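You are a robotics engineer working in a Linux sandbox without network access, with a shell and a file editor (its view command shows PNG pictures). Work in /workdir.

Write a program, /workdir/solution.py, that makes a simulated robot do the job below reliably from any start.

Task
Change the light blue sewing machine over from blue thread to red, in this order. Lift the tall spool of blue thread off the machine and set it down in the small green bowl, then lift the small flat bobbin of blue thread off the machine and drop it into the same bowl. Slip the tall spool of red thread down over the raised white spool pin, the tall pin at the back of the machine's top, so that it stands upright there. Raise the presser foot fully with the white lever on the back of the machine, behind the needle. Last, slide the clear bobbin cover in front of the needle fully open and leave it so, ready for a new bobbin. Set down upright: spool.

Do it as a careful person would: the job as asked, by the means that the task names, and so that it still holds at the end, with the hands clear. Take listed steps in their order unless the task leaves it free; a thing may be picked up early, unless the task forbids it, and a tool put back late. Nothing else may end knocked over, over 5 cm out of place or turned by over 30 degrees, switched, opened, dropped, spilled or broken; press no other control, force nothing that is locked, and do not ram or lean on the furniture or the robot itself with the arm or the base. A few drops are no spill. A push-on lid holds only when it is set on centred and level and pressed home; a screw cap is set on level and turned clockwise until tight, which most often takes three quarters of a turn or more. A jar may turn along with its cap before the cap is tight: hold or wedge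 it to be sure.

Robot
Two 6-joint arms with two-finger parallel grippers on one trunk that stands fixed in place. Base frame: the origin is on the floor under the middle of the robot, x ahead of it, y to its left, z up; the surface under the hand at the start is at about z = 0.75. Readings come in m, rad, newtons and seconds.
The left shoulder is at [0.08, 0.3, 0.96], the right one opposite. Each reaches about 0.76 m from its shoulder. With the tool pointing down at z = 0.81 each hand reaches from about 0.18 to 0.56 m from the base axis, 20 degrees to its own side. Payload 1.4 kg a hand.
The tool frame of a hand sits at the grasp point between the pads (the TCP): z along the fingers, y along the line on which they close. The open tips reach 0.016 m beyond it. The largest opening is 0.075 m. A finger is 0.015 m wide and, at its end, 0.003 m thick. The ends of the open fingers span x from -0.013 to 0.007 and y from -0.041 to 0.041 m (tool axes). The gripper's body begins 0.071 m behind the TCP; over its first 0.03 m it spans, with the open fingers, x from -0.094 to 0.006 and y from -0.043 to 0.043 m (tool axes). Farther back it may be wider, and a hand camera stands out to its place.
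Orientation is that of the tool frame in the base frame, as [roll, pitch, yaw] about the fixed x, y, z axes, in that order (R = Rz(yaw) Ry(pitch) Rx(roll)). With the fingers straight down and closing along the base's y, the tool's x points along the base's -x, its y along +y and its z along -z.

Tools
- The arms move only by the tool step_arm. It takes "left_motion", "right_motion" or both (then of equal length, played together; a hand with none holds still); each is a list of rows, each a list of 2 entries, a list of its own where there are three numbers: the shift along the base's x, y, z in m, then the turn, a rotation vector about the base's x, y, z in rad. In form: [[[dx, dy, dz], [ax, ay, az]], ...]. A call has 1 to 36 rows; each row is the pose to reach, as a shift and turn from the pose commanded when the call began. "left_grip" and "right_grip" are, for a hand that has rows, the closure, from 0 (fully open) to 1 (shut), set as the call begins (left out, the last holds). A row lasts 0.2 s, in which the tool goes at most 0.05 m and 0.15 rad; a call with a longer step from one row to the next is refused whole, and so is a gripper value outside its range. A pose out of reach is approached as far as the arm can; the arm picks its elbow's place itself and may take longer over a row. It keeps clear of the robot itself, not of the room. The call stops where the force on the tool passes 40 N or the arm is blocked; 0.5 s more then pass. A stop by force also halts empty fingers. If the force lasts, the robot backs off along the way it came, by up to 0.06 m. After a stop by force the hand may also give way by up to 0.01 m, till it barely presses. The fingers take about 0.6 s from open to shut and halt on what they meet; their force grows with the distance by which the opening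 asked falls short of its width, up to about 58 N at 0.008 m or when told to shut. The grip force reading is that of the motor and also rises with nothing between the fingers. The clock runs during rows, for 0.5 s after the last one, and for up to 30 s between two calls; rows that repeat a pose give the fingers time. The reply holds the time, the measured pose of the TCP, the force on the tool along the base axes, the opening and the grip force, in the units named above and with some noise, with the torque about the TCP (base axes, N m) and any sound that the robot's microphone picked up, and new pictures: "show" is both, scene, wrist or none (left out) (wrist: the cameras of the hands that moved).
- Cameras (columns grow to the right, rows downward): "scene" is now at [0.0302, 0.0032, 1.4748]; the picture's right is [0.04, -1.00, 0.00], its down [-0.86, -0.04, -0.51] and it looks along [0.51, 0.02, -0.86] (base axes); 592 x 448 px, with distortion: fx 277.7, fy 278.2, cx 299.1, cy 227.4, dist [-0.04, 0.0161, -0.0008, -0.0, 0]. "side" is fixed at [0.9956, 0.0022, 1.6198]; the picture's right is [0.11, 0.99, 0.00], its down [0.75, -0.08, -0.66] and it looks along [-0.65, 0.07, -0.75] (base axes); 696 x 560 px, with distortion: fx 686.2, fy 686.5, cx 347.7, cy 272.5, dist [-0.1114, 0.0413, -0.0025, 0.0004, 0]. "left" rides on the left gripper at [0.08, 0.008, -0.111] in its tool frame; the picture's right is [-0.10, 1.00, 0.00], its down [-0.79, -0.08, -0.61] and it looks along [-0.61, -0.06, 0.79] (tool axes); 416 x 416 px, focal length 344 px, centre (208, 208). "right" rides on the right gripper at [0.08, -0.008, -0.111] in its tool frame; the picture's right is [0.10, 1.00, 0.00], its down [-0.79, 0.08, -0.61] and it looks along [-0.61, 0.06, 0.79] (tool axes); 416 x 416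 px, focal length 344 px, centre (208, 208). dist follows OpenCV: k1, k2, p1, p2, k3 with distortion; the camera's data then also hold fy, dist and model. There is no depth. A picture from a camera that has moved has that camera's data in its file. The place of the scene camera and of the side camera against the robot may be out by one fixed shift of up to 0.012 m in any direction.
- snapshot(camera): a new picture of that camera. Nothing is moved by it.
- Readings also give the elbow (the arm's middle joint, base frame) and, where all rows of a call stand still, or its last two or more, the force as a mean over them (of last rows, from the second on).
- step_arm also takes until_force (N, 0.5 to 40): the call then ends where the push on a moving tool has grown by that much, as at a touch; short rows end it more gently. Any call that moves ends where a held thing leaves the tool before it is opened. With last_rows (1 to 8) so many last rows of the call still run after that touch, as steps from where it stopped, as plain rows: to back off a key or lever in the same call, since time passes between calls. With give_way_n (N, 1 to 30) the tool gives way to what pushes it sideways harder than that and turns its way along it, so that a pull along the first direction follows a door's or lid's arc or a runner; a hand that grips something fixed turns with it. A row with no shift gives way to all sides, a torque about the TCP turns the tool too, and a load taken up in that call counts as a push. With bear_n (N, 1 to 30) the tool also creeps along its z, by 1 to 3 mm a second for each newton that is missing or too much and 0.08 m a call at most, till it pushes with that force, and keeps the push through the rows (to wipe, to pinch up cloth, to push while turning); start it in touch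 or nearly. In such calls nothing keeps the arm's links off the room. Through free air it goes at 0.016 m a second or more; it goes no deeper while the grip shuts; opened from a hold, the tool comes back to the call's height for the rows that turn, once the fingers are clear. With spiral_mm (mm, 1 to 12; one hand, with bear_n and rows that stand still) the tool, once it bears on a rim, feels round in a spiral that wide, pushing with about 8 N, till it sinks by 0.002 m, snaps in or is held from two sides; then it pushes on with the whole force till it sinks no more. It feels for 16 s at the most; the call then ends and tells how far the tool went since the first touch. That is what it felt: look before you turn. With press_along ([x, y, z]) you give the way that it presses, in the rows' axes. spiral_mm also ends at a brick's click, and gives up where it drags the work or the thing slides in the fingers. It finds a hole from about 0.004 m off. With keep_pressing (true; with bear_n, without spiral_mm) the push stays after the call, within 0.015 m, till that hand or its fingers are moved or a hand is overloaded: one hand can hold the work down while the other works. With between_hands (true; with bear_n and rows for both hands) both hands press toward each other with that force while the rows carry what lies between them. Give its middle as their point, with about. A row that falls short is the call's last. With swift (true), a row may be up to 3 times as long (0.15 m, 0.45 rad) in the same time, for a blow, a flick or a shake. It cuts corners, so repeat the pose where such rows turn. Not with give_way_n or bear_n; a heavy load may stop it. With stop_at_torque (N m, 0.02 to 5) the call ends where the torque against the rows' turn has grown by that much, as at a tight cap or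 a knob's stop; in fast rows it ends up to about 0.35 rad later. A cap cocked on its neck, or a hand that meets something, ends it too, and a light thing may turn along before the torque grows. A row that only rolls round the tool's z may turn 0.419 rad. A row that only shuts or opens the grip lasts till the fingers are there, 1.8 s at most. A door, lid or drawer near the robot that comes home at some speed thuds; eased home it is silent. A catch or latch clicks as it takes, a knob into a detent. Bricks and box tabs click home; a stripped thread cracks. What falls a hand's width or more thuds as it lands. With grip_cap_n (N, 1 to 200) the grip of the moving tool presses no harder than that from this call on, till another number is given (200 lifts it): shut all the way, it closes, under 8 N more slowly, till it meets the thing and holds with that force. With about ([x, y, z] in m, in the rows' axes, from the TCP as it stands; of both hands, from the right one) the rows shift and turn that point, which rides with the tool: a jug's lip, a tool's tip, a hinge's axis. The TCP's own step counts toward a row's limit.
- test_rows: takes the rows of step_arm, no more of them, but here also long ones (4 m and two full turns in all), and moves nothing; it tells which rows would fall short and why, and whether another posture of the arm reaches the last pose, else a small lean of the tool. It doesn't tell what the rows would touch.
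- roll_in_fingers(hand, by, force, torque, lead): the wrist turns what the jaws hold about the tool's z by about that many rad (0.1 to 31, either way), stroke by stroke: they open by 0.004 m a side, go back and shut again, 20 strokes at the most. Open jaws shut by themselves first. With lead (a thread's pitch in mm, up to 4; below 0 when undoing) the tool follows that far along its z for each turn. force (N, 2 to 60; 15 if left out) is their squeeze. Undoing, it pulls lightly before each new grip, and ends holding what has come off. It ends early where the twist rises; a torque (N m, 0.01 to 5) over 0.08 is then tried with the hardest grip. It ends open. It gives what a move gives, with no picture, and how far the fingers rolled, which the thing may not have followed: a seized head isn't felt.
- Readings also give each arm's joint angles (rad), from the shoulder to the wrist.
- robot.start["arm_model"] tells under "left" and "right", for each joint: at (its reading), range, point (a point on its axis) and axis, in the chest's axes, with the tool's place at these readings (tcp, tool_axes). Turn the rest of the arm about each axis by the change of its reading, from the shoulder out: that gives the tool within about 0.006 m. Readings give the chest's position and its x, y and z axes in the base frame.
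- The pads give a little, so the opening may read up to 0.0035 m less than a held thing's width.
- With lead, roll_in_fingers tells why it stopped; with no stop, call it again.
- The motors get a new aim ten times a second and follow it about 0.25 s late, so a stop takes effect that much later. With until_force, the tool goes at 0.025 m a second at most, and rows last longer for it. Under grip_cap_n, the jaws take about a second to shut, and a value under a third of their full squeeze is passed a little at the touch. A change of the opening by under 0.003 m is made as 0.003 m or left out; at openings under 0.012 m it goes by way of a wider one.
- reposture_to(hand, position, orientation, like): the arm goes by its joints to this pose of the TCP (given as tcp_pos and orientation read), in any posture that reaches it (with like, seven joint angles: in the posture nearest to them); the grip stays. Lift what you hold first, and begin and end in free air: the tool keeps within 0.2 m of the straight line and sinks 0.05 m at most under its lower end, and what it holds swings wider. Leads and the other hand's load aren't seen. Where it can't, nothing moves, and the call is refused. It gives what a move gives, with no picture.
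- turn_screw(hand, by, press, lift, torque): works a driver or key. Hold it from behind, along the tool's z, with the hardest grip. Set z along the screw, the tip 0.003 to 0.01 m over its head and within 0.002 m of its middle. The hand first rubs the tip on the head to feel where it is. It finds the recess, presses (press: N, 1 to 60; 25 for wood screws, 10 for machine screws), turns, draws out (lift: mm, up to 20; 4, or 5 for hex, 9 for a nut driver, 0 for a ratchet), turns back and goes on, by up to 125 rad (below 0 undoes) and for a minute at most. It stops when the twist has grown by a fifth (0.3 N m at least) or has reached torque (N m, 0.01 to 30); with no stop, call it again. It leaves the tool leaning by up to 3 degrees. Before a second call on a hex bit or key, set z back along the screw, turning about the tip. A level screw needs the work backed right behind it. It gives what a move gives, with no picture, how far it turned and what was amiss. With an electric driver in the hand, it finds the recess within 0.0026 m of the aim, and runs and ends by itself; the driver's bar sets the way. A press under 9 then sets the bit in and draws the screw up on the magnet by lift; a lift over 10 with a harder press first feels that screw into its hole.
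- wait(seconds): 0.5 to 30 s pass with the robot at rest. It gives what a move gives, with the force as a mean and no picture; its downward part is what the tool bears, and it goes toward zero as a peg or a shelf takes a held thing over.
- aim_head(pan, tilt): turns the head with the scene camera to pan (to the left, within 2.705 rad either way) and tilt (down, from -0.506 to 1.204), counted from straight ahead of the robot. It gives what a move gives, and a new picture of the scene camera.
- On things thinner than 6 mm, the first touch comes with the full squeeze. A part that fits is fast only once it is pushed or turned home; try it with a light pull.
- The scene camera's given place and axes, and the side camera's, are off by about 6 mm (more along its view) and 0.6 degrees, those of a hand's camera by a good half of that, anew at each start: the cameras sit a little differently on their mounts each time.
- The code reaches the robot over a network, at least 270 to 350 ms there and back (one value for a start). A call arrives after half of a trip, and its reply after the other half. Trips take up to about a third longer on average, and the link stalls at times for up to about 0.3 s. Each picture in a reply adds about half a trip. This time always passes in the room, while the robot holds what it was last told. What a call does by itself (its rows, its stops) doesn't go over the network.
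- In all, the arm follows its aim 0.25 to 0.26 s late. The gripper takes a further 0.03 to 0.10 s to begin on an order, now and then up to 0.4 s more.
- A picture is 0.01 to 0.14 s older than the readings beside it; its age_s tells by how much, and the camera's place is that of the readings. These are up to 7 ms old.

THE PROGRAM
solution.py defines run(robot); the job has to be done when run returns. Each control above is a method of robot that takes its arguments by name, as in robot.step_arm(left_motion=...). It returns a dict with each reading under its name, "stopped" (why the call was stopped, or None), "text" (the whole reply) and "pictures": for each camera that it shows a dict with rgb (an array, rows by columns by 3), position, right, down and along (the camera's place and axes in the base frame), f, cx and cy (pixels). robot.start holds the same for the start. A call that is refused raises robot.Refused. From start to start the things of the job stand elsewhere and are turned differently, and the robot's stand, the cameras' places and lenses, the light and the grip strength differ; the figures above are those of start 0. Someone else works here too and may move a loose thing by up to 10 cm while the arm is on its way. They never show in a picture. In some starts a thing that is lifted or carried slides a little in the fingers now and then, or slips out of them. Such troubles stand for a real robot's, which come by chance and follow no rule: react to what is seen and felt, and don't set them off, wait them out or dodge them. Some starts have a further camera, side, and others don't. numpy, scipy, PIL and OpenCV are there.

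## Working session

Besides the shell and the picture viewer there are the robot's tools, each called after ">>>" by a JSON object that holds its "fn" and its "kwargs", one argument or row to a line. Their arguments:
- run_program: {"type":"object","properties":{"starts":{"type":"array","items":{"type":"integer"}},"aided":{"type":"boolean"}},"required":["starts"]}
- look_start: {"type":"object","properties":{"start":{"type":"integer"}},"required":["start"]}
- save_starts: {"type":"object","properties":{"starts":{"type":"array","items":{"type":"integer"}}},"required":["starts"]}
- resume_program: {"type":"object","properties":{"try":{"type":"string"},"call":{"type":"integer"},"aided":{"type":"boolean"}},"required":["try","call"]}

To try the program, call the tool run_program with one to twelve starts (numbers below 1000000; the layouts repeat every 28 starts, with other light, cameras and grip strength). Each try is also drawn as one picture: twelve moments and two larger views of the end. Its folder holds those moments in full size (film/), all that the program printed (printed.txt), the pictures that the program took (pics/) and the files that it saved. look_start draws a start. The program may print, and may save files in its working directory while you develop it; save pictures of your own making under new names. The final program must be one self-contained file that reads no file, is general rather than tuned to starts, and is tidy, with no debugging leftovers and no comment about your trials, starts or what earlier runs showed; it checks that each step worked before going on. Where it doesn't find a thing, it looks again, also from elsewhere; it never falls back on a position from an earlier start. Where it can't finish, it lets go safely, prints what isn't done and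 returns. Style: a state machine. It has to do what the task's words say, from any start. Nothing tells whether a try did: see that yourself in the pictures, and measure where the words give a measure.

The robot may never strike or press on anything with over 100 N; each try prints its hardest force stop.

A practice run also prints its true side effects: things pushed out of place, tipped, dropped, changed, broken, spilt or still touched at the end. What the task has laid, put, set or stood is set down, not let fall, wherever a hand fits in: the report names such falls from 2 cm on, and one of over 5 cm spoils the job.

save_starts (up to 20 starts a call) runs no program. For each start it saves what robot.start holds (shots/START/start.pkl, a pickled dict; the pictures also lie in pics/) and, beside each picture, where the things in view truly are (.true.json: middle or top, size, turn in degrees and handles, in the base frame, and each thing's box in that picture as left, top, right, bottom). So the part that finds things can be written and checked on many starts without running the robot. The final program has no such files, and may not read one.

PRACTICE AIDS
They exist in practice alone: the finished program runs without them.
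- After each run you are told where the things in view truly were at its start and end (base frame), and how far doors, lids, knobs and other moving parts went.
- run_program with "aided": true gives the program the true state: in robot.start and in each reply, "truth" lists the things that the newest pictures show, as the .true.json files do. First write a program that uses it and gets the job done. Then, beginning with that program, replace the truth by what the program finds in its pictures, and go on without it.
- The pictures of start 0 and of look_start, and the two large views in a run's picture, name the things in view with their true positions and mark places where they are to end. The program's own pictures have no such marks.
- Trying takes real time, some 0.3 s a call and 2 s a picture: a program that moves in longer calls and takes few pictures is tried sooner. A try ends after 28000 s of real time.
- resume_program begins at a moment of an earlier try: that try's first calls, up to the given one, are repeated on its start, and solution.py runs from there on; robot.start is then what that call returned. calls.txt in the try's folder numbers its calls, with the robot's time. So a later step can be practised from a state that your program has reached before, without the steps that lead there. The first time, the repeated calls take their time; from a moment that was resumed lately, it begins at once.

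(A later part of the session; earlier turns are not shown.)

```bash
cd /workdir; grep -v " fit " runs/012_start38/printed.txt | cut -c1-200
```

```text
machine [646.3 -26.8 752.5   0.   -0.    0.8]
right offsets [ 0.2  0.1 -0.1 -0.5 -1.   2.4] [-3.1  2.3 -0.  -0.4  0.1  0.2] [ 0.2  0.4 -0.5  0.1 -0.   0.1]
left offsets [-0.5  0.2  0.3  8.  -1.2  1.2] [-3.3 10.3  2.   0.6 -0.1  0.8] [-0.4 -0.4 -0.5 -0.1  0.1 -0. ]
view -10.0 0.0 30.0
   spool  64 1.0 [ -0.6  -0.  236.    0.1  -0.2   0. ]
grip -45.0 15.0 0.0 0.8768149316323017
   spool  73 0.83 [ -0.9   0.4 236.   -1.2  -0.2   0. ]
     nudge [0.2 0.1 1.1] -> [ 0.8 -1.1  0.4] dq [  0.9   7.4 -13.3  10.3   1.6  10.4] lag [ 5.2 10.9 -1.5  0.6  3.6  3.6]
     nudge [ 0.8 -1.1  0.4] -> [-0.  -0.2 -4.8] dq [ 0.   0.5 12.4 -4.1  0.7 -5.6] lag [ 5.2 -7.2  7.1 -4.8  6.8 -1.8]
     nudge [-0.  -0.2 -4.8] -> [ 0.1 -0.3 -5. ] dq [ 2.3 -1.2  4.3 -4.9  9.2  0.7] lag [  2.9 -17.5   2.4  -1.9  -1.   -2. ]
     nudge [ 0.1 -0.3 -5. ] -> [-1.  -1.2 -3.2] dq [ 0.  -3.1  1.  -1.1 -7.6  0.2] lag [ -1.1 -20.9  -5.2  -0.2  -0.8   1.3]
     nudge [-1.  -1.2 -3.2] -> [ 0.5 -0.3  1.6] dq [ 0.  -4.4 -4.5 -0.8 10.4  4.4] lag [ -1.1 -20.9  -5.8   2.9   4.3   1.1]
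     nudge [ 0.5 -0.3  1.6] -> [-0.4  0.5  1.5] dq [ 0.  -3.2  0.3  9.2  1.6 -0.7] lag [ -1.1 -17.8   3.5  -3.6   2.5  -2.1]
home False
   held 64 1.0 [ 1.1  0.1  2.8 -0.2 -3.5  0. ]
==== offset (0, 0)
   held 64 1.0 [-1.1 -0.  -0.3 -0.1  1.   0. ]
   pin 48 0.94 [-0.4 -0.6 -1.4] across 2.38 up 4.72
   spool  30 1.0 [  1.2   4.  284.6   0.9   2.7 -44.7]
   pin 39 0.93 [ 0.2 -0.1  0. ] across 0.92 up 2.37
  => offset [0.8 2.7 3.5] kin [0.3 2.3 3.3] [([0.651, -0.031, 1.057], 4, None), ([0.65, -0.033, 1.01], None, 0.032)] F [-6.2  2.9 -2.2]
     nudge [ 0.8  2.7 -0.5] -> [0.3 0.6 0.7] dq [  0.   12.  -27.6  18.7 -13.1  -2.9] lag [ 4.3 11.1  0.4 -5.6 -8.3 -3.2]
     nudge [0.3 0.6 0.7] -> [-0.2 -0.5  0.6] dq [ 0.   2.2 -3.1  0.8 -8.2 -2.8] lag [ 4.3  8.9 13.1 -9.9 -4.7 -3.3]
     nudge [-0.2 -0.5  0.6] -> [-0.5 -0.3 -1.1] dq [ 0.   0.4  3.1  0.4 -0.4 -0. ] lag [  4.3   4.4  14.4 -12.9   4.5  -3.2]
     nudge [-0.5 -0.3 -1.1] -> [-0.1 -0.3 -7.3] dq [  0.    2.4  16.1 -12.2   1.1   0.3] lag [ 4.3 -3.7  0.1 -4.1  7.2 -3.5]
   held 62 0.95 [-0.  -0.  -0.  -0.   0.2 -0. ]
   pin 64 0.91 [-0.1 -0.4  1. ] across -0.48 up -4.13
   spool  34 1.0 [ -0.2   0.7 277.1   1.1   3.6 -45.8]
   pin 35 0.83 [ 0.2 -0.1 -0.6] across 0.14 up -4.45
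  => offset [-0.4 -0.3 -4.3] kin [-0.6 -0.5 -3.1] [([0.651, -0.034, 1.05], 4, None), ([0.65, -0.033, 1.01], None, 0.032)] F [ 1.2  0.4 -0.6]
  down 7 miss [-0.6  0.6 -6.6]
   held 66 1.0 [-0.7 -0.  -0.2  0.1  0.7  0. ]
   pin 49 0.64 [ 0.2 -0.4 -0.3] across -0.90 up -19.06
   spool  30 1.0 [ -1.5   1.2 262.7   1.5   4.8 -45.8]
   pin 30 0.71 [-0.1  0.3 -0. ] across 1.06 up -19.49
  => offset [ -1.3   0.1 -19.3] kin [ -2.    0.6 -19.4] [([0.65, -0.034, 1.035], 5, None), ([0.65, -0.033, 1.01], None, 0.032)] F [ 7.6 -3.4  1.7]
  down 12 miss [-0.8 -0.1 -0.6]
   held 64 0.97 [ 0.   0.   0.   0.1 -0.1 -0. ]
   pin 53 0.7 [-0.1 -0.5 -0. ] across -1.01 up -15.89
   spool  30 1.0 [ -1.    0.6 266.1   1.3   3.9 -45.9]
   pin 27 0.61 [ 0.   0.2 -0. ] across 0.46 up -16.10
  => offset [ -0.9  -0.5 -16. ] kin [ -1.9  -0.  -15.9] [([0.65, -0.035, 1.039], 4, None), ([0.65, -0.033, 1.01], None, 0.032)] F [ 6.1 -3.4  0.4]
==== offset (1.5, 0)
   held 63 0.98 [ 1.1  0.   0.3 -0.1 -1.3  0. ]
   pin 55 0.93 [-0.1 -0.7 -0.7] across 0.18 up -0.04
   spool  29 1.0 [  0.4  -1.1 281.4  -0.3   1.  -45.2]
   pin 40 0.93 [0.3 0.  1.3] across -1.37 up -2.05
  => offset [ 1.1 -0.9 -1. ] kin [ 0.8 -1.4 -0.7] [([0.651, -0.034, 1.054], 2, None), ([0.65, -0.033, 1.01], None, 0.032)] F [ 6.4 -3.8  2.1]
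     nudge [-1.2  0.   4. ] -> [0.5 1.1 3.9] dq [-2.   4.9 -8.   2.7  3.  -0. ] lag [-4.6 14.9 -8.  -1.6  4.7  2.1]
     nudge [0.5 1.1 3.9] -> [ 0.8 -0.1 -0.8] dq [-0.2  5.5  7.6 -9.9 -7.  -0.3] lag [ -4.4  14.8 -10.2   5.5  -6.   -0.8]
     nudge [ 0.8 -0.1 -0.8] -> [ 0.1  0.5 -1.2] dq [-0.5 -1.2  0.1  4.9 -0.3 -0. ] lag [ -3.9   8.4 -12.2   5.8  -7.5  -4.1]
     nudge [ 0.1  0.5 -1.2] -> [-0.5 -0.2  1.5] dq [-1.1 -1.5 -4.6  2.  -9.3 -0.3] lag [ -2.8  10.4 -11.8   5.6  -1.6  -6.2]
   held 66 1.0 [-0.2 -0.  -0.1 -0.1  0.3 -0. ]
   pin 40 0.85 [-0.5 -0.8 -0. ] across 1.40 up 5.88
   spool  27 1.0 [  1.9   0.8 289.7  -0.8   1.1 -45.6]
   pin 40 0.89 [ 0.5 -0.2  0. ] across -1.23 up 7.45
  => offset [1.7 0.2 6.7] kin [ 0.9 -0.2  5.9] [([0.652, -0.033, 1.062], 2, None), ([0.65, -0.033, 1.01], None, 0.032)] F [-6.5  3.1 -3.1]
  down 7 miss [-1.2  0.8 -9.5]
   held 64 0.97 [-0.2  0.  -0.1  0.1  0.3 -0. ]
   pin 66 0.85 [-0.2 -0.9 -0.3] across 1.06 up -10.43
   spool  30 1.0 [  0.9   1.9 271.6   0.2   2.4 -45.7]
   pin 35 0.81 [ 0.6 -0.2 -0.1] across 0.29 up -10.54
  => offset [  0.4   1.1 -10.5] kin [  0.1   0.5 -10.7] [([0.651, -0.032, 1.044], 3, None), ([0.65, -0.033, 1.01], None, 0.032)] F [ 6.2 -4.2  0.7]
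  down 12 miss [ 0.1  0.1 -4.2]
   held 66 1.0 [-0.4 -0.1 -0.1  0.   0.5  0. ]
   pin 61 0.79 [-0.2 -0.7  1.3] across 1.04 up -11.57
   spool  30 1.0 [  1.3   0.9 272.   -0.3   1.3 -45.8]
   pin 34 0.79 [ 0.5 -0.1  0. ] across -0.64 up -10.17
  => offset [  1.1   0.4 -10.9] kin [  0.5   0.1 -10.3] [([0.652, -0.033, 1.045], 2, None), ([0.65, -0.033, 1.01], None, 0.032)] F [ 0.9 -0.6 -0.7]
==== offset (0, 2.2)
   held 67 0.99 [ 1.2  0.1  0.3 -0.  -1.5 -0. ]
   pin 61 0.88 [ 0.2 -0.1  0.5] across 2.63 up -3.97
   spool  31 1.0 [  0.6   4.9 278.3   0.2   1.8 -44.9]
   pin 35 0.81 [-0.1  0.1 -0.2] across 1.60 up -3.74
  => offset [ 0.5  3.4 -3.9] kin [ 1.3  2.7 -3.5] [([0.651, -0.03, 1.051], 2, None), ([0.65, -0.033, 1.008], None, 0.0299)] F [ 7.5 -4.1  1.6]
     nudge [-0.6 -0.1  9.5] -> [-1.9  0.7 -7.4] dq [ 0.4 20.   0.5 19.6  0.6 -1. ] lag [ 5.6 10.8  1.5 -6.   6.6 -1.5]
     nudge [-1.9  0.7 -7.4] -> [-0.2  0.3 -1.2] dq [ 1.7 -2.9 -8.2 -4.1  9.8  0.8] lag [ 3.3  4.1 -9.4 -9.4 -3.6 -2.8]
     nudge [-0.2  0.3 -1.2] -> [ 1.  -1.9  1.2] dq [  0.    2.8  -3.3 -11.9  -8.3   0.1] lag [ 3.3 -3.8  0.  -1.9  2.4 -0.9]
     nudge [ 1.  -1.9  1.2] -> [-1.5  0.9 -7.8] dq [ 0.  -3.5 21.1  7.5  7.6  1.2] lag [  3.3 -14.6  -3.2   1.6   4.6  -1.8]
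   held 65 0.97 [-0.1 -0.  -0.  -0.   0.  -0. ]
   pin 58 0.82 [ 0.3 -0.6  0.7] across 1.15 up -4.08
   spool  31 1.0 [ -1.1   4.  278.4   0.1   2.4 -44.5]
   pin 37 0.82 [ 0.  -0.1 -1. ] across 2.71 up -2.81
  => offset [-1.2  3.  -3.4] kin [-0.8  2.4 -3.4] [([0.65, -0.031, 1.051], 3, None), ([0.65, -0.033, 1.008], None, 0.0299)] F [ 7.3 -3.8  2. ]
     nudge [ 0.3 -0.2  5.3] -> [-0.8  1.5 -6. ] dq [ 0.7 11.2  1.4 17.3  8.   0.4] lag [ 2.9 17.4 -8.   6.6 -1.9  0.6]
     nudge [-0.8  1.5 -6. ] -> [-1.1 -0.3 -1.2] dq [ 0.  -1.1 -9.2  0.3 -9.   1.7] lag [ 3.5  7.7 -8.9 -7.2  1.2  1.9]
     nudge [-1.1 -0.3 -1.2] -> [-0.2  0.4  1.1] dq [ 0.  -1.3 -3.6  0.2  5.6 -0.8] lag [  3.5   9.4  -7.6 -10.2   3.2  -0.8]
     nudge [-0.2  0.4  1.1] -> [ 0.9 -0.7  2.5] dq [ 0.   1.4 -0.9 -9.3 -2.3  0.8] lag [ 3.5 12.6 -4.2 -3.5  0.4 -1.8]
   held 62 0.98 [ 0.3  0.   0.1 -0.  -0.3  0. ]
   pin 38 0.78 [-0.2 -0.4  0.4] across 2.07 up 6.18
   spool  28 1.0 [  1.5   2.6 290.3   0.2   1.8 -44.4]
   pin 34 0.79 [ 0.5 -0.4 -0. ] across 0.23 up 8.13
  => offset [1.1 1.9 7.2] kin [1.5 0.8 6.6] [([0.652, -0.032, 1.063], 3, None), ([0.65, -0.033, 1.007], None, 0.0297)] F [-3.5  2.3 -1.2]
     nudge [ 1.1 -0.3  3.2] -> [-0.3 -0.5 -9.2] dq [  0.3   4.7  25.8 -10.2  -5.3  -2.6] lag [ 3.2 -5.  -1.2 -0.6 -0.9 -2.7]
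     nudge [-0.3 -0.5 -9.2] -> [ 0.2 -0.1 -5.9] dq [ 0.  -3.7 -1.6 -1.1  3.4  0.1] lag [  0.3 -20.3  -6.6  -6.7  -4.1  -2.6]
     nudge [ 0.2 -0.1 -5.9] -> [ 0.2 -0.4  0.7] dq [ 0.  -7.  -4.5 -0.8 -0.6  1.8] lag [ -0.1 -22.1  -1.7  -8.4  -5.4  -2.3]
     nudge [ 0.2 -0.4  0.7] -> [-0.9  0.5 -0.8] dq [  0.  -12.5  28.6 -17.2   0.5  -2.7] lag [ -0.1 -12.  -13.5   6.   -1.    0.1]
   held 65 1.0 [-0.1 -0.  -0.   0.   0.1 -0. ]
   pin 42 0.76 [ 0.  -0.7 -0.4] across 0.78 up 3.11
   spool  28 1.0 [ -0.6   3.1 285.3   0.3   1.6 -44.6]
   pin 36 0.84 [ 0.1 -0.1  0. ] across 1.88 up 3.06
  => offset [-0.8  2.1  3.1] kin [-0.7  1.3  2.7] [([0.65, -0.031, 1.057], 3, None), ([0.65, -0.033, 1.007], None, 0.029)] F [-0.5  0.8 -2.7]
     nudge [-0.8 -0.1 -0.9] -> [ 0.3  0.6 -0.6] dq [ 0.   2.1 -4.3  1.2  7.1  0.3] lag [ -0.1  -5.9 -18.8   9.9   1.2   0.1]
     nudge [ 0.3  0.6 -0.6] -> [-0.9 -0.1  8.9] dq [  0.   -3.4 -25.2  19.5  -5.9   0.5] lag [-0.1  0.   3.  -7.6 -2.7  2.6]
     nudge [-0.9 -0.1  8.9] -> [ 0.2 -0.3 -1. ] dq [  0.    7.4  19.5 -16.9   1.5   0.5] lag [-2.1 13.9 -0.7  2.7 -6.1 -0.9]
     nudge [ 0.2 -0.3 -1. ] -> [-1.4  0.7 -1.9] dq [ 0.  -2.3 -0.5 12.   0.9 -0.1] lag [-2.1  8.3 -0.6 -5.1 -3.5 -1. ]
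  down 7 miss [ 0.7 -0.2 -2.7]
   held 65 0.97 [-0.4 -0.  -0.1 -0.   0.4 -0. ]
   pin 56 0.73 [ 0.5 -0.6 -0.6] across 0.92 up -7.38
   spool  29 1.0 [ -0.9   3.8 274.4   0.5   2.7 -44.4]
   pin 31 0.69 [0.2 0.  0. ] across 2.45 up -7.80
  => offset [-1.2  2.6 -7.6] kin [-0.7  2.1 -8. ] [([0.65, -0.031, 1.047], 3, None), ([0.65, -0.033, 1.004], None, 0.026)] F [ 7.5 -4.7  2.8]
  down 12 miss [ 0.9 -0.5  1.3]
   held 65 0.98 [ 0.  0. -0.  0. -0.  0.]
   pin 59 0.78 [ 0.4 -0.9 -0.9] across 0.98 up -8.07
   spool  30 1.0 [ -1.2   3.5 273.4  -0.2   2.8 -44.5]
   pin 31 0.67 [0.2 0.  0. ] across 2.53 up -8.80
  => offset [-1.2  2.7 -8.4] kin [-0.6  1.7 -9. ] [([0.65, -0.031, 1.046], 3, None), ([0.65, -0.033, 1.003], None, 0.025)] F [ 6.6 -4.3  2.6]
==== offset (3, 0)
   held 63 0.95 [-0.  0.  0.  0. -0. -0.]
   pin 49 0.71 [-0.4 -0.8  0.3] across 1.88 up -3.96
   spool  29 1.0 [  0.9   2.8 280.3   0.6   2.7 -45.1]
   pin 34 0.79 [ 0.4 -0.3  0.3] across 0.77 up -2.23
  => offset [ 0.6  2.2 -3.1] kin [ 0.6  0.8 -3.6] [([0.651, -0.032, 1.053], 3, None), ([0.65, -0.033, 1.003], None, 0.025)] F [-4.6  1.8 -1. ]
     nudge [-0.   1.  -0.2] -> [-0.2 -0.9  0. ] dq [ 0.   4.8 -6.9 -0.6 -9.8  1.2] lag [-0.8 13.8 -9.4  2.3 -0.5 -4. ]
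     nudge [-0.2 -0.9  0. ] -> [-0.5  0.8 -1.4] dq [ 0.   0.4 -2.1  9.9  6.  -4.3] lag [-0.8  8.  -4.  -3.4  3.3 -2.4]
     nudge [-0.5  0.8 -1.4] -> [ 1.2 -0.3  3.2] dq [  0.    3.9 -15.   -2.   -0.6   0.6] lag [-0.8  6.6  3.4 -6.7 -2.5  0.8]
     nudge [ 1.2 -0.3  3.2] -> [ 0.2  0.4 -8.1] dq [ 0.   5.1 19.3 -2.5  0.8  1.1] lag [-0.8 -3.3 -1.3  0.9 -7.3  1.7]
   held 65 0.97 [-0.5 -0.  -0.1  0.1  0.4  0. ]
   pin 49 0.69 [-0.5 -1.   0.9] across 2.81 up -5.71
   spool  30 1.0 [  3.3   1.7 278.4   1.    3.  -45.2]
   pin 33 0.77 [ 0.1  0.  -0.1] across -2.21 up -3.76
  => offset [ 3.2  0.7 -4.7] kin [ 3.  -0.6 -4.8] [([0.654, -0.033, 1.05], 4, None), ([0.65, -0.033, 1.003], None, 0.025)] F [ 4.1 -2.1  1.9]
     nudge [ 0.1 -0.5  0.6] -> [-1.7  0.6 -0.8] dq [ 0.   2.5 -9.  19.   0.7 -0.9] lag [ 0.1 13.  -7.4 -3.   3.6  0.5]
     nudge [-1.7  0.6 -0.8] -> [ 1.5  0.6 -0.3] dq [ 0.   6.8 -7.6 -8.6  8.3  0.3] lag [ 0.1 10.2 -6.4 -2.7 -2.4 -0.4]
     nudge [ 1.5  0.6 -0.3] -> [-0.2  0.2 -0.2] dq [ 0.   0.  -4.1  8.8 -6.1  0.5] lag [ 0.1  1.8  5.8 -5.  -5.9 -1. ]
   held 64 0.97 [ 0.2  0.   0.  -0.  -0.1 -0. ]
   pin 22 0.42 [-0.2 -0.4  0.1] across 1.69 up 3.67
   spool  27 0.93 [  2.    0.8 287.4   0.9   3.7 -45.3]
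   pin 33 0.73 [0.1 0.1 0. ] across -1.76 up 5.17
  => offset [2.2 0.1 4.4] kin [ 2.8 -1.2  3.7] [([0.653, -0.033, 1.059], 4, None), ([0.65, -0.033, 1.003], None, 0.025)] F [0.3 0.1 0.4]
     nudge [-0.8  0.1  0.4] -> [-0.3 -0.2  0.4] dq [ 0.  -0.4  3.  -5.2  0.2 -0.1] lag [ 0.1 11.2 -6.1 -1.2  0.8 -0.3]
     nudge [-0.3 -0.2  0.4] -> [0.3 0.6 0.5] dq [ 0.  -0.6  0.4 -0.2  6.3  1.8] lag [  0.1  14.2 -11.4   2.   -0.1   0.2]
     nudge [0.3 0.6 0.5] -> [ 0.1 -0.8  1.1] dq [  0.    5.7 -10.7   2.7  -7.9  -0.1] lag [ 0.1 10.4 -2.4  1.4 -1.1  0.3]
     nudge [ 0.1 -0.8  1.1] -> [-0.8  1.2 -8.6] dq [ 0.   2.3 16.7  4.9  7.6  0.7] lag [  0.1   6.1 -12.7   3.    1.   -2.7]
   held 64 0.96 [-0.3  0.  -0.1  0.1  0.2 -0. ]
   pin 51 0.75 [-0.4 -0.9  0.5] across 2.75 up -4.01
   spool  29 0.94 [  3.1   2.2 280.1   1.1   4.5 -45. ]
   pin 39 0.91 [ 0.3 -0.   0.4] across -1.63 up -2.51
  => offset [ 2.7  1.1 -3.3] kin [ 2.5 -0.  -3.5] [([0.654, -0.033, 1.052], 5, None), ([0.65, -0.033, 1.003], None, 0.025)] F [-4.   1.  -1.2]
     nudge [ -1.6   1.4 -17. ] -> [ 1.1  0.6 13.2] dq [  0.7 -15.3 -47.2  -4.6   7.7   0.8] lag [ 5.2 -3.1  1.4 -3.4  1.   1.8]
     nudge [ 1.1  0.6 13.2] -> [-0.9  0.2 -7.1] dq [ 2.4 15.  21.5  8.7  1.8  2.4] lag [ 5.5  5.   5.4 -2.3  1.7 -0.3]
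     nudge [-0.9  0.2 -7.1] -> [-0.5 -0.5 10.4] dq [  0.   -8.6 -29.3   1.   -1.8  -0.9] lag [ 5.6  1.1 11.1 -9.1  7.6 -1.6]
     nudge [-0.5 -0.5 10.4] -> [ 0.5  0.2 -7.5] dq [ 0.7 15.  20.8 -2.2  8.4  0.9] lag [ 4.6  4.3  4.5 -7.7  1.3 -3. ]
  down 7 miss [ 0.8 -0.4 -3.2]
   held 64 0.94 [-0.   0.  -0.   0.1 -0.1  0. ]
   pin 57 0.74 [ 0.1 -0.7 -0.1] across 2.48 up -14.04
   spool  32 1.0 [  4.2   0.3 268.    1.1   5.2 -44.4]
   pin 32 0.74 [ 0.4 -0.1 -0. ] across -3.54 up -14.17
  => offset [  3.9  -0.6 -14.1] kin [  3.9  -1.2 -14.1] [([0.655, -0.035, 1.04], 6, None), ([0.65, -0.033, 0.998], None, 0.0201)] F [ 8.7 -4.4  3.2]
  down 12 miss [-0.1  0.3  1.2]
   held 66 0.99 [ 0.3  0.   0.1 -0.  -0.3 -0. ]
   pin 52 0.68 [ 0.6 -0.7 -1.3] across 1.93 up -13.00
   spool  30 1.0 [  3.2   0.7 267.6   1.1   4.9 -44.3]
   pin 33 0.77 [ 0.3 -0.1  0.3] across -2.55 up -14.85
  => offset [  2.9  -0.3 -13.9] kin [  3.2  -0.7 -14.3] [([0.654, -0.034, 1.04], 5, None), ([0.65, -0.033, 0.998], None, 0.0199)] F [ 8.9 -4.1  1.9]
==== offset (-7, 0)
   held 57 0.88 [ 3.3  0.1  0.5  0.  -4.5  0. ]
   pin 46 0.74 [-0.  -1.1 -0.3] across -3.01 up 0.11
   spool  32 1.0 [ -4.2   0.7 281.2  -0.9  -1.4 -44.4]
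   pin 36 0.82 [0.1 0.3 0.6] across 3.12 up -1.51
  => offset [-4.  -0.2 -0.7] kin [-2.8 -2.5 -0.2] [([0.645, -0.033, 1.054], 1, None), ([0.65, -0.033, 1.006], None, 0.0283)] F [ 4.  -2.   0.3]
     nudge [-0.5  0.1  0.2] -> [-1.6 -0.3 -1.7] dq [ 0.5 -1.7  7.6 -2.3 -4.  -1.8] lag [ 5.4 -4.8 -7.6  7.7  2.3 -4.1]
     nudge [-1.6 -0.3 -1.7] -> [-1.1 -0.  -0.1] dq [ 0.7 -0.9 -2.6  0.5  5.4 -0. ] lag [  4.7   3.4 -13.5   7.    5.1  -4.7]
     nudge [-1.1 -0.  -0.1] -> [0.6 0.3 3.4] dq [  1.    2.8 -15.    6.9   9.9  -1. ] lag [ 3.7 10.1 -2.9 -0.3 -1.7 -3.7]
     nudge [0.6 0.3 3.4] -> [-0.4 -0.4 -3.5] dq [ 0.6  5.  10.1 -3.7 -4.8  0.2] lag [ 3.1  8.8  5.1 -3.7 -3.1  0.4]
   held 59 0.91 [ 0.6  0.   0.2  0.1 -0.9  0. ]
   pin 38 0.62 [-0.3 -0.5  0. ] across -5.85 up 1.13
   spool  30 1.0 [ -7.1  -0.2 284.2  -1.2  -1.6 -44.2]
   pin 38 0.86 [0.3 0.1 0. ] across 5.34 up 1.97
  => offset [-7.3 -1.1  1.5] kin [-5.8 -3.3  1.1] [([0.642, -0.034, 1.057], 1, None), ([0.65, -0.033, 1.006], None, 0.0283)] F [-3.8  2.4 -0.5]
     nudge [-0.3 -1.1 -2.5] -> [-1.4  0.6 -3.2] dq [ 0.  -0.8 -5.  16.4  6.5  1.9] lag [ 3.1  0.9 -2.2 -6.6  5.3  1.4]
     nudge [-1.4  0.6 -3.2] -> [1.4 0.4 5.6] dq [  0.   -2.1 -14.2  -4.9   6.4  -0.3] lag [ 3.1  3.4  0.  -7.  -0.6  1.4]
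     nudge [1.4 0.4 5.6] -> [-0.5  0.1 -5.9] dq [  0.    2.9  26.6 -11.6  -6.7   0.7] lag [ 3.3  7.3 -8.3  4.2 -3.1  1.2]
     nudge [-0.5  0.1 -5.9] -> [ 0.  -0.3 -0. ] dq [  0.   -0.7 -15.8   8.3   0.3   1.1] lag [ 1.4 -1.9 -3.3  0.3 -6.7 -0.1]
   held 59 0.91 [-0.1 -0.  -0.  -0.   0.1 -0. ]
   pin 38 0.69 [ 0.1 -0.2 -0. ] across -5.55 up 3.62
   spool  30 1.0 [ -6.9   0.2 285.8  -0.7  -1.8 -43.8]
   pin 18 0.43 [-2.   1.4 -0.1] across 2.70 up 3.68
  => offset [-5.2 -2.7  3.6] kin [-5.5 -2.4  3.6] [([0.642, -0.033, 1.058], 1, None), ([0.65, -0.033, 1.006], None, 0.0283)] F [-1.7  0.2 -0.2]
     nudge [ 1.8 -2.7 -0.4] -> [-0.6  0.1 -7.2] dq [ 0.  -6.  21.3  3.7  7.2 -0.3] lag [  1.4 -19.7   5.7  -4.3   6.5   0.2]
     nudge [-0.6  0.1 -7.2] -> [-0.2 -0.2  0.4] dq [  0.  -10.9   3.  -10.2   0.3   0.9] lag [ -3.  -17.1  -1.4  -1.3  -6.7  -0.4]
     nudge [-0.2 -0.2  0.4] -> [-0.6 -0.3  0.5] dq [ 0.  -0.9  1.6 -0.7 -1.8 -0.5] lag [ -3.  -16.2   3.   -6.4   2.2   2.5]
     nudge [-0.6 -0.3  0.5] -> [ 0.2  0.4 -0.8] dq [ 0.   0.5  3.5 -3.2  6.   1.1] lag [ -3.  -10.5   2.2  -5.2   2.5   4.6]
   held 57 0.88 [-0.1  0.  -0.1 -0.   0.3  0. ]
   pin 38 0.64 [-0.2 -0.4  0. ] across -4.00 up 3.07
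   spool  25 0.83 [ -8.7   3.1 285.   -0.7  -2.  -43.1]
   pin 19 0.45 [-2.1  1.4 -0.1] across 5.80 up 2.95
  => offset [-6.6  0.7  3. ] kin [-7.3  0.8  3.1] [([0.641, -0.03, 1.057], 1, None), ([0.65, -0.033, 1.006], None, 0.0283)] F [ 1.9 -1.1  0.5]
     nudge [ 0.4  0.7 -1. ] -> [-0.7 -0.3  0.9] dq [ 0.  -0.5 -6.1  6.3 -8.1 -0. ] lag [-3.  -9.2 -2.8 -5.  -1.8  4.3]
     nudge [-0.7 -0.3  0.9] -> [0.2 1.  1.3] dq [ 0.  -0.7 -0.5  1.1  8.7 -0.7] lag [-3.  -2.  -2.9 -7.1 -1.8  1.7]
     nudge [0.2 1.  1.3] -> [0.3 0.7 2.4] dq [ 0.   0.5 -3.8  1.4 -0.9  0.6] lag [ -3.    6.4   0.6 -10.4  -9.8   1.1]
     nudge [0.3 0.7 2.4] -> [ 0.3 -0.6  0.6] dq [ 0.   2.2  5.1 -9.  -6.5  0.2] lag [-3.  12.7  2.6 -3.6 -8.   0.2]
  down 7 miss [-0.5 -0.2 -4.6]
   held 57 0.88 [-0.1 -0.  -0.  -0.1  0.  -0. ]
   pin 56 0.76 [-0.4 -1.  -0.3] across -4.82 up -6.49
   spool  31 1.0 [ -9.1   2.1 275.1  -1.   -1.  -43.7]
   pin 19 0.43 [-2.   1.4  0. ] across 5.56 up -7.14
  => offset [-6.9 -0.1 -6.8] kin [-7.7 -0.7 -6.8] [([0.641, -0.031, 1.048], 0, None), ([0.65, -0.033, 1.005], None, 0.0271)] F [ 2.1 -3.5  2.7]
  down 12 miss [ 0.9 -0.5 -0.3]
   held 58 0.89 [-0.1 -0.  -0.  -0.   0.1 -0. ]
   pin 56 0.76 [-0.  -0.5  0.5] across -4.60 up -8.36
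   spool  30 1.0 [ -7.8   2.3 273.5  -0.8  -1.5 -43.5]
   pin 38 0.83 [ 0.3 -0.2  0. ] across 7.34 up -8.74
  => offset [-8.1  1.3 -8.6] kin [-6.4 -0.7 -7.8] [([0.641, -0.031, 1.046], 1, None), ([0.65, -0.033, 1.003], None, 0.0256)] F [ 4.3 -2.3  1. ]
```

```bash
cd /workdir && ls -la . src dev runs | head -90 && cat build.sh && wc -l src/*.py dev/*.py
```

```text
.:
total 104
drwxr-xr-x  8 agent agent  4096 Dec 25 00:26 .
drwxr-xr-x 22 root  root   4096 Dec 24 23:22 ..
-rwxr-xr-x  1 agent agent   221 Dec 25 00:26 build.sh
drwxr-xr-x  2 agent agent  4096 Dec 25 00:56 dev
drwxr-xr-x  2 agent agent  4096 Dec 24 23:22 pics
drwxr-xr-x 14 agent agent  4096 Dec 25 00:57 runs
drwxr-xr-x 42 agent agent  4096 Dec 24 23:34 shots
-rw-r--r--  1 agent agent 64545 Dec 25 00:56 solution.py
drwxr-xr-x  2 agent agent  4096 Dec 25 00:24 src
drwxr-xr-x  3 agent agent  4096 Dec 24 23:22 start0

dev:
total 188
drwxr-xr-x 2 agent agent  4096 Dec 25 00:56 .
drwxr-xr-x 8 agent agent  4096 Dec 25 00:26 ..
-rw-r--r-- 1 agent agent  1814 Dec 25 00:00 P1.pkl
-rw-r--r-- 1 agent agent  1814 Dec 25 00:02 P2.pkl
-rw-r--r-- 1 agent agent  4577 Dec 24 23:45 ba.py
-rw-r--r-- 1 agent agent  7419 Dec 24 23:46 ba38.pkl
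-rw-r--r-- 1 agent agent  7256 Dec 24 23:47 ba38b.pkl
-rw-r--r-- 1 agent agent  7256 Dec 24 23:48 ba38c.pkl
-rw-r--r-- 1 agent agent  1132 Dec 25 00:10 bl.py
-rw-r--r-- 1 agent agent   320 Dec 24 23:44 data.py
-rw-r--r-- 1 agent agent  1233 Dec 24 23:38 e1.py
-rw-r--r-- 1 agent agent  1537 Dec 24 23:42 e2.py
-rw-r--r-- 1 agent agent  1483 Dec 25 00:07 e3.py
-rw-r--r-- 1 agent agent  1136 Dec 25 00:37 em.py
-rw-r--r-- 1 agent agent  1878 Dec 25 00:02 errfit.py
-rw-r--r-- 1 agent agent  2430 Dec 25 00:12 errfit2.py
-rw-r--r-- 1 agent agent  1406 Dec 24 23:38 explib.py
-rw-r--r-- 1 agent agent  1554 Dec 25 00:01 fitfinger.py
-rw-r--r-- 1 agent agent   960 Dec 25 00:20 fitfinger2.py
-rw-r--r-- 1 agent agent  1324 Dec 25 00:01 fitmach.py
-rw-r--r-- 1 agent agent  1079 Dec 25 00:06 fr.py
-rw-r--r-- 1 agent agent   760 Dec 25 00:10 fr2.py
-rw-r--r-- 1 agent agent  1777 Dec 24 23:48 gauge.py
-rw-r--r-- 1 agent agent  2080 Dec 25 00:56 hook.py
-rw-r--r-- 1 agent agent  1035 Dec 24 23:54 joint.py
-rw-r--r-- 1 agent agent  1842 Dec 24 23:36 kin.py
-rw-r--r-- 1 agent agent   921 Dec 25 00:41 lay.py
-rw-r--r-- 1 agent agent   626 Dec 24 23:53 lib.py
-rw-r--r-- 1 agent agent   778 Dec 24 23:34 ls.py
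-rw-r--r-- 1 agent agent  3519 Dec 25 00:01 machine_param.py
-rw-r--r-- 1 agent agent   882 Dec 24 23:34 mont.py
-rw-r--r-- 1 agent agent 18628 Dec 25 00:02 poses38.pkl
-rw-r--r-- 1 agent agent  1786 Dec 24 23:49 rect.py
-rw-r--r-- 1 agent agent  2055 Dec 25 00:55 show.py
-rw-r--r-- 1 agent agent  2070 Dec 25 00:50 x0.py
-rw-r--r-- 1 agent agent   944 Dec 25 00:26 x1.py
-rw-r--r-- 1 agent agent  1112 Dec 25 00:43 x2.py
-rw-r--r-- 1 agent agent  2847 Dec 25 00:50 x3.py
-rw-r--r-- 1 agent agent  2682 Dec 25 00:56 x4.py

runs:
total 56
drwxr-xr-x 14 agent agent 4096 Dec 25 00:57 .
drwxr-xr-x  8 agent agent 4096 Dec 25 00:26 ..
drwxr-xr-x  4 agent agent 4096 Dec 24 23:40 003_start0
drwxr-xr-x  4 agent agent 4096 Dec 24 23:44 004_start38
drwxr-xr-x  4 agent agent 4096 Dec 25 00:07 005_start21
drwxr-xr-x  4 agent agent 4096 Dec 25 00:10 006_start21
drwxr-xr-x  4 agent agent 4096 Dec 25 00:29 007_start26
drwxr-xr-x  4 agent agent 4096 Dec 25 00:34 008_start26
drwxr-xr-x  4 agent agent 4096 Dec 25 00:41 009_start0
drwxr-xr-x  4 agent agent 4096 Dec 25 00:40 009_start21
drwxr-xr-x  4 agent agent 4096 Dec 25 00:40 009_start38
drwxr-xr-x  4 agent agent 4096 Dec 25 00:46 010_start26
drwxr-xr-x  4 agent agent 4096 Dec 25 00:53 011_start38
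drwxr-xr-x  4 agent agent 4096 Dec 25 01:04 012_start38

src:
total 80
drwxr-xr-x 2 agent agent  4096 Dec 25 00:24 .
drwxr-xr-x 8 agent agent  4096 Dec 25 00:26 ..
-rw-r--r-- 1 agent agent  3818 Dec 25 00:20 a_geom.py
-rw-r--r-- 1 agent agent  7065 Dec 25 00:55 b_shapes.py
-rw-r--r-- 1 agent agent  6359 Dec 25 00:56 c_models.py
-rw-r--r-- 1 agent agent 10040 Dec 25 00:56 d_view.py
-rw-r--r-- 1 agent agent  8482 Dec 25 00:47 e_chain.py
-rw-r--r-- 1 agent agent  4818 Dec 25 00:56 f_room.py
-rw-r--r-- 1 agent agent 13130 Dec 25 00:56 g_arm.py
-rw-r--r-- 1 agent agent  1154 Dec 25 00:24 h_find.py
#!/bin/bash
# build.sh [dev files...] : solution.py from src/ plus the given development files
cd /workdir; cat src/*.py "$@" > solution.py; python -c "import ast;ast.parse(open('solution.py').read())"; wc -l solution.py
   137 src/a_geom.py
   139 src/b_shapes.py
   126 src/c_models.py
   181 src/d_view.py
   154 src/e_chain.py
   101 src/f_room.py
   245 src/g_arm.py
    23 src/h_find.py
    81 dev/ba.py
    19 dev/bl.py
     7 dev/data.py
    26 dev/e1.py
    15 dev/e2.py
    30 dev/e3.py
    22 dev/em.py
    33 dev/errfit.py
    38 dev/errfit2.py
    28 dev/explib.py
    28 dev/fitfinger.py
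    17 dev/fitfinger2.py
    24 dev/fitmach.py
    22 dev/fr.py
    14 dev/fr2.py
    27 dev/gauge.py
    39 dev/hook.py
    16 dev/joint.py
    41 dev/kin.py
    18 dev/lay.py
    12 dev/lib.py
    16 dev/ls.py
    47 dev/machine_param.py
    18 dev/mont.py
    29 dev/rect.py
    32 dev/show.py
    37 dev/x0.py
    12 dev/x1.py
    22 dev/x2.py
    52 dev/x3.py
    52 dev/x4.py
  1980 total
```

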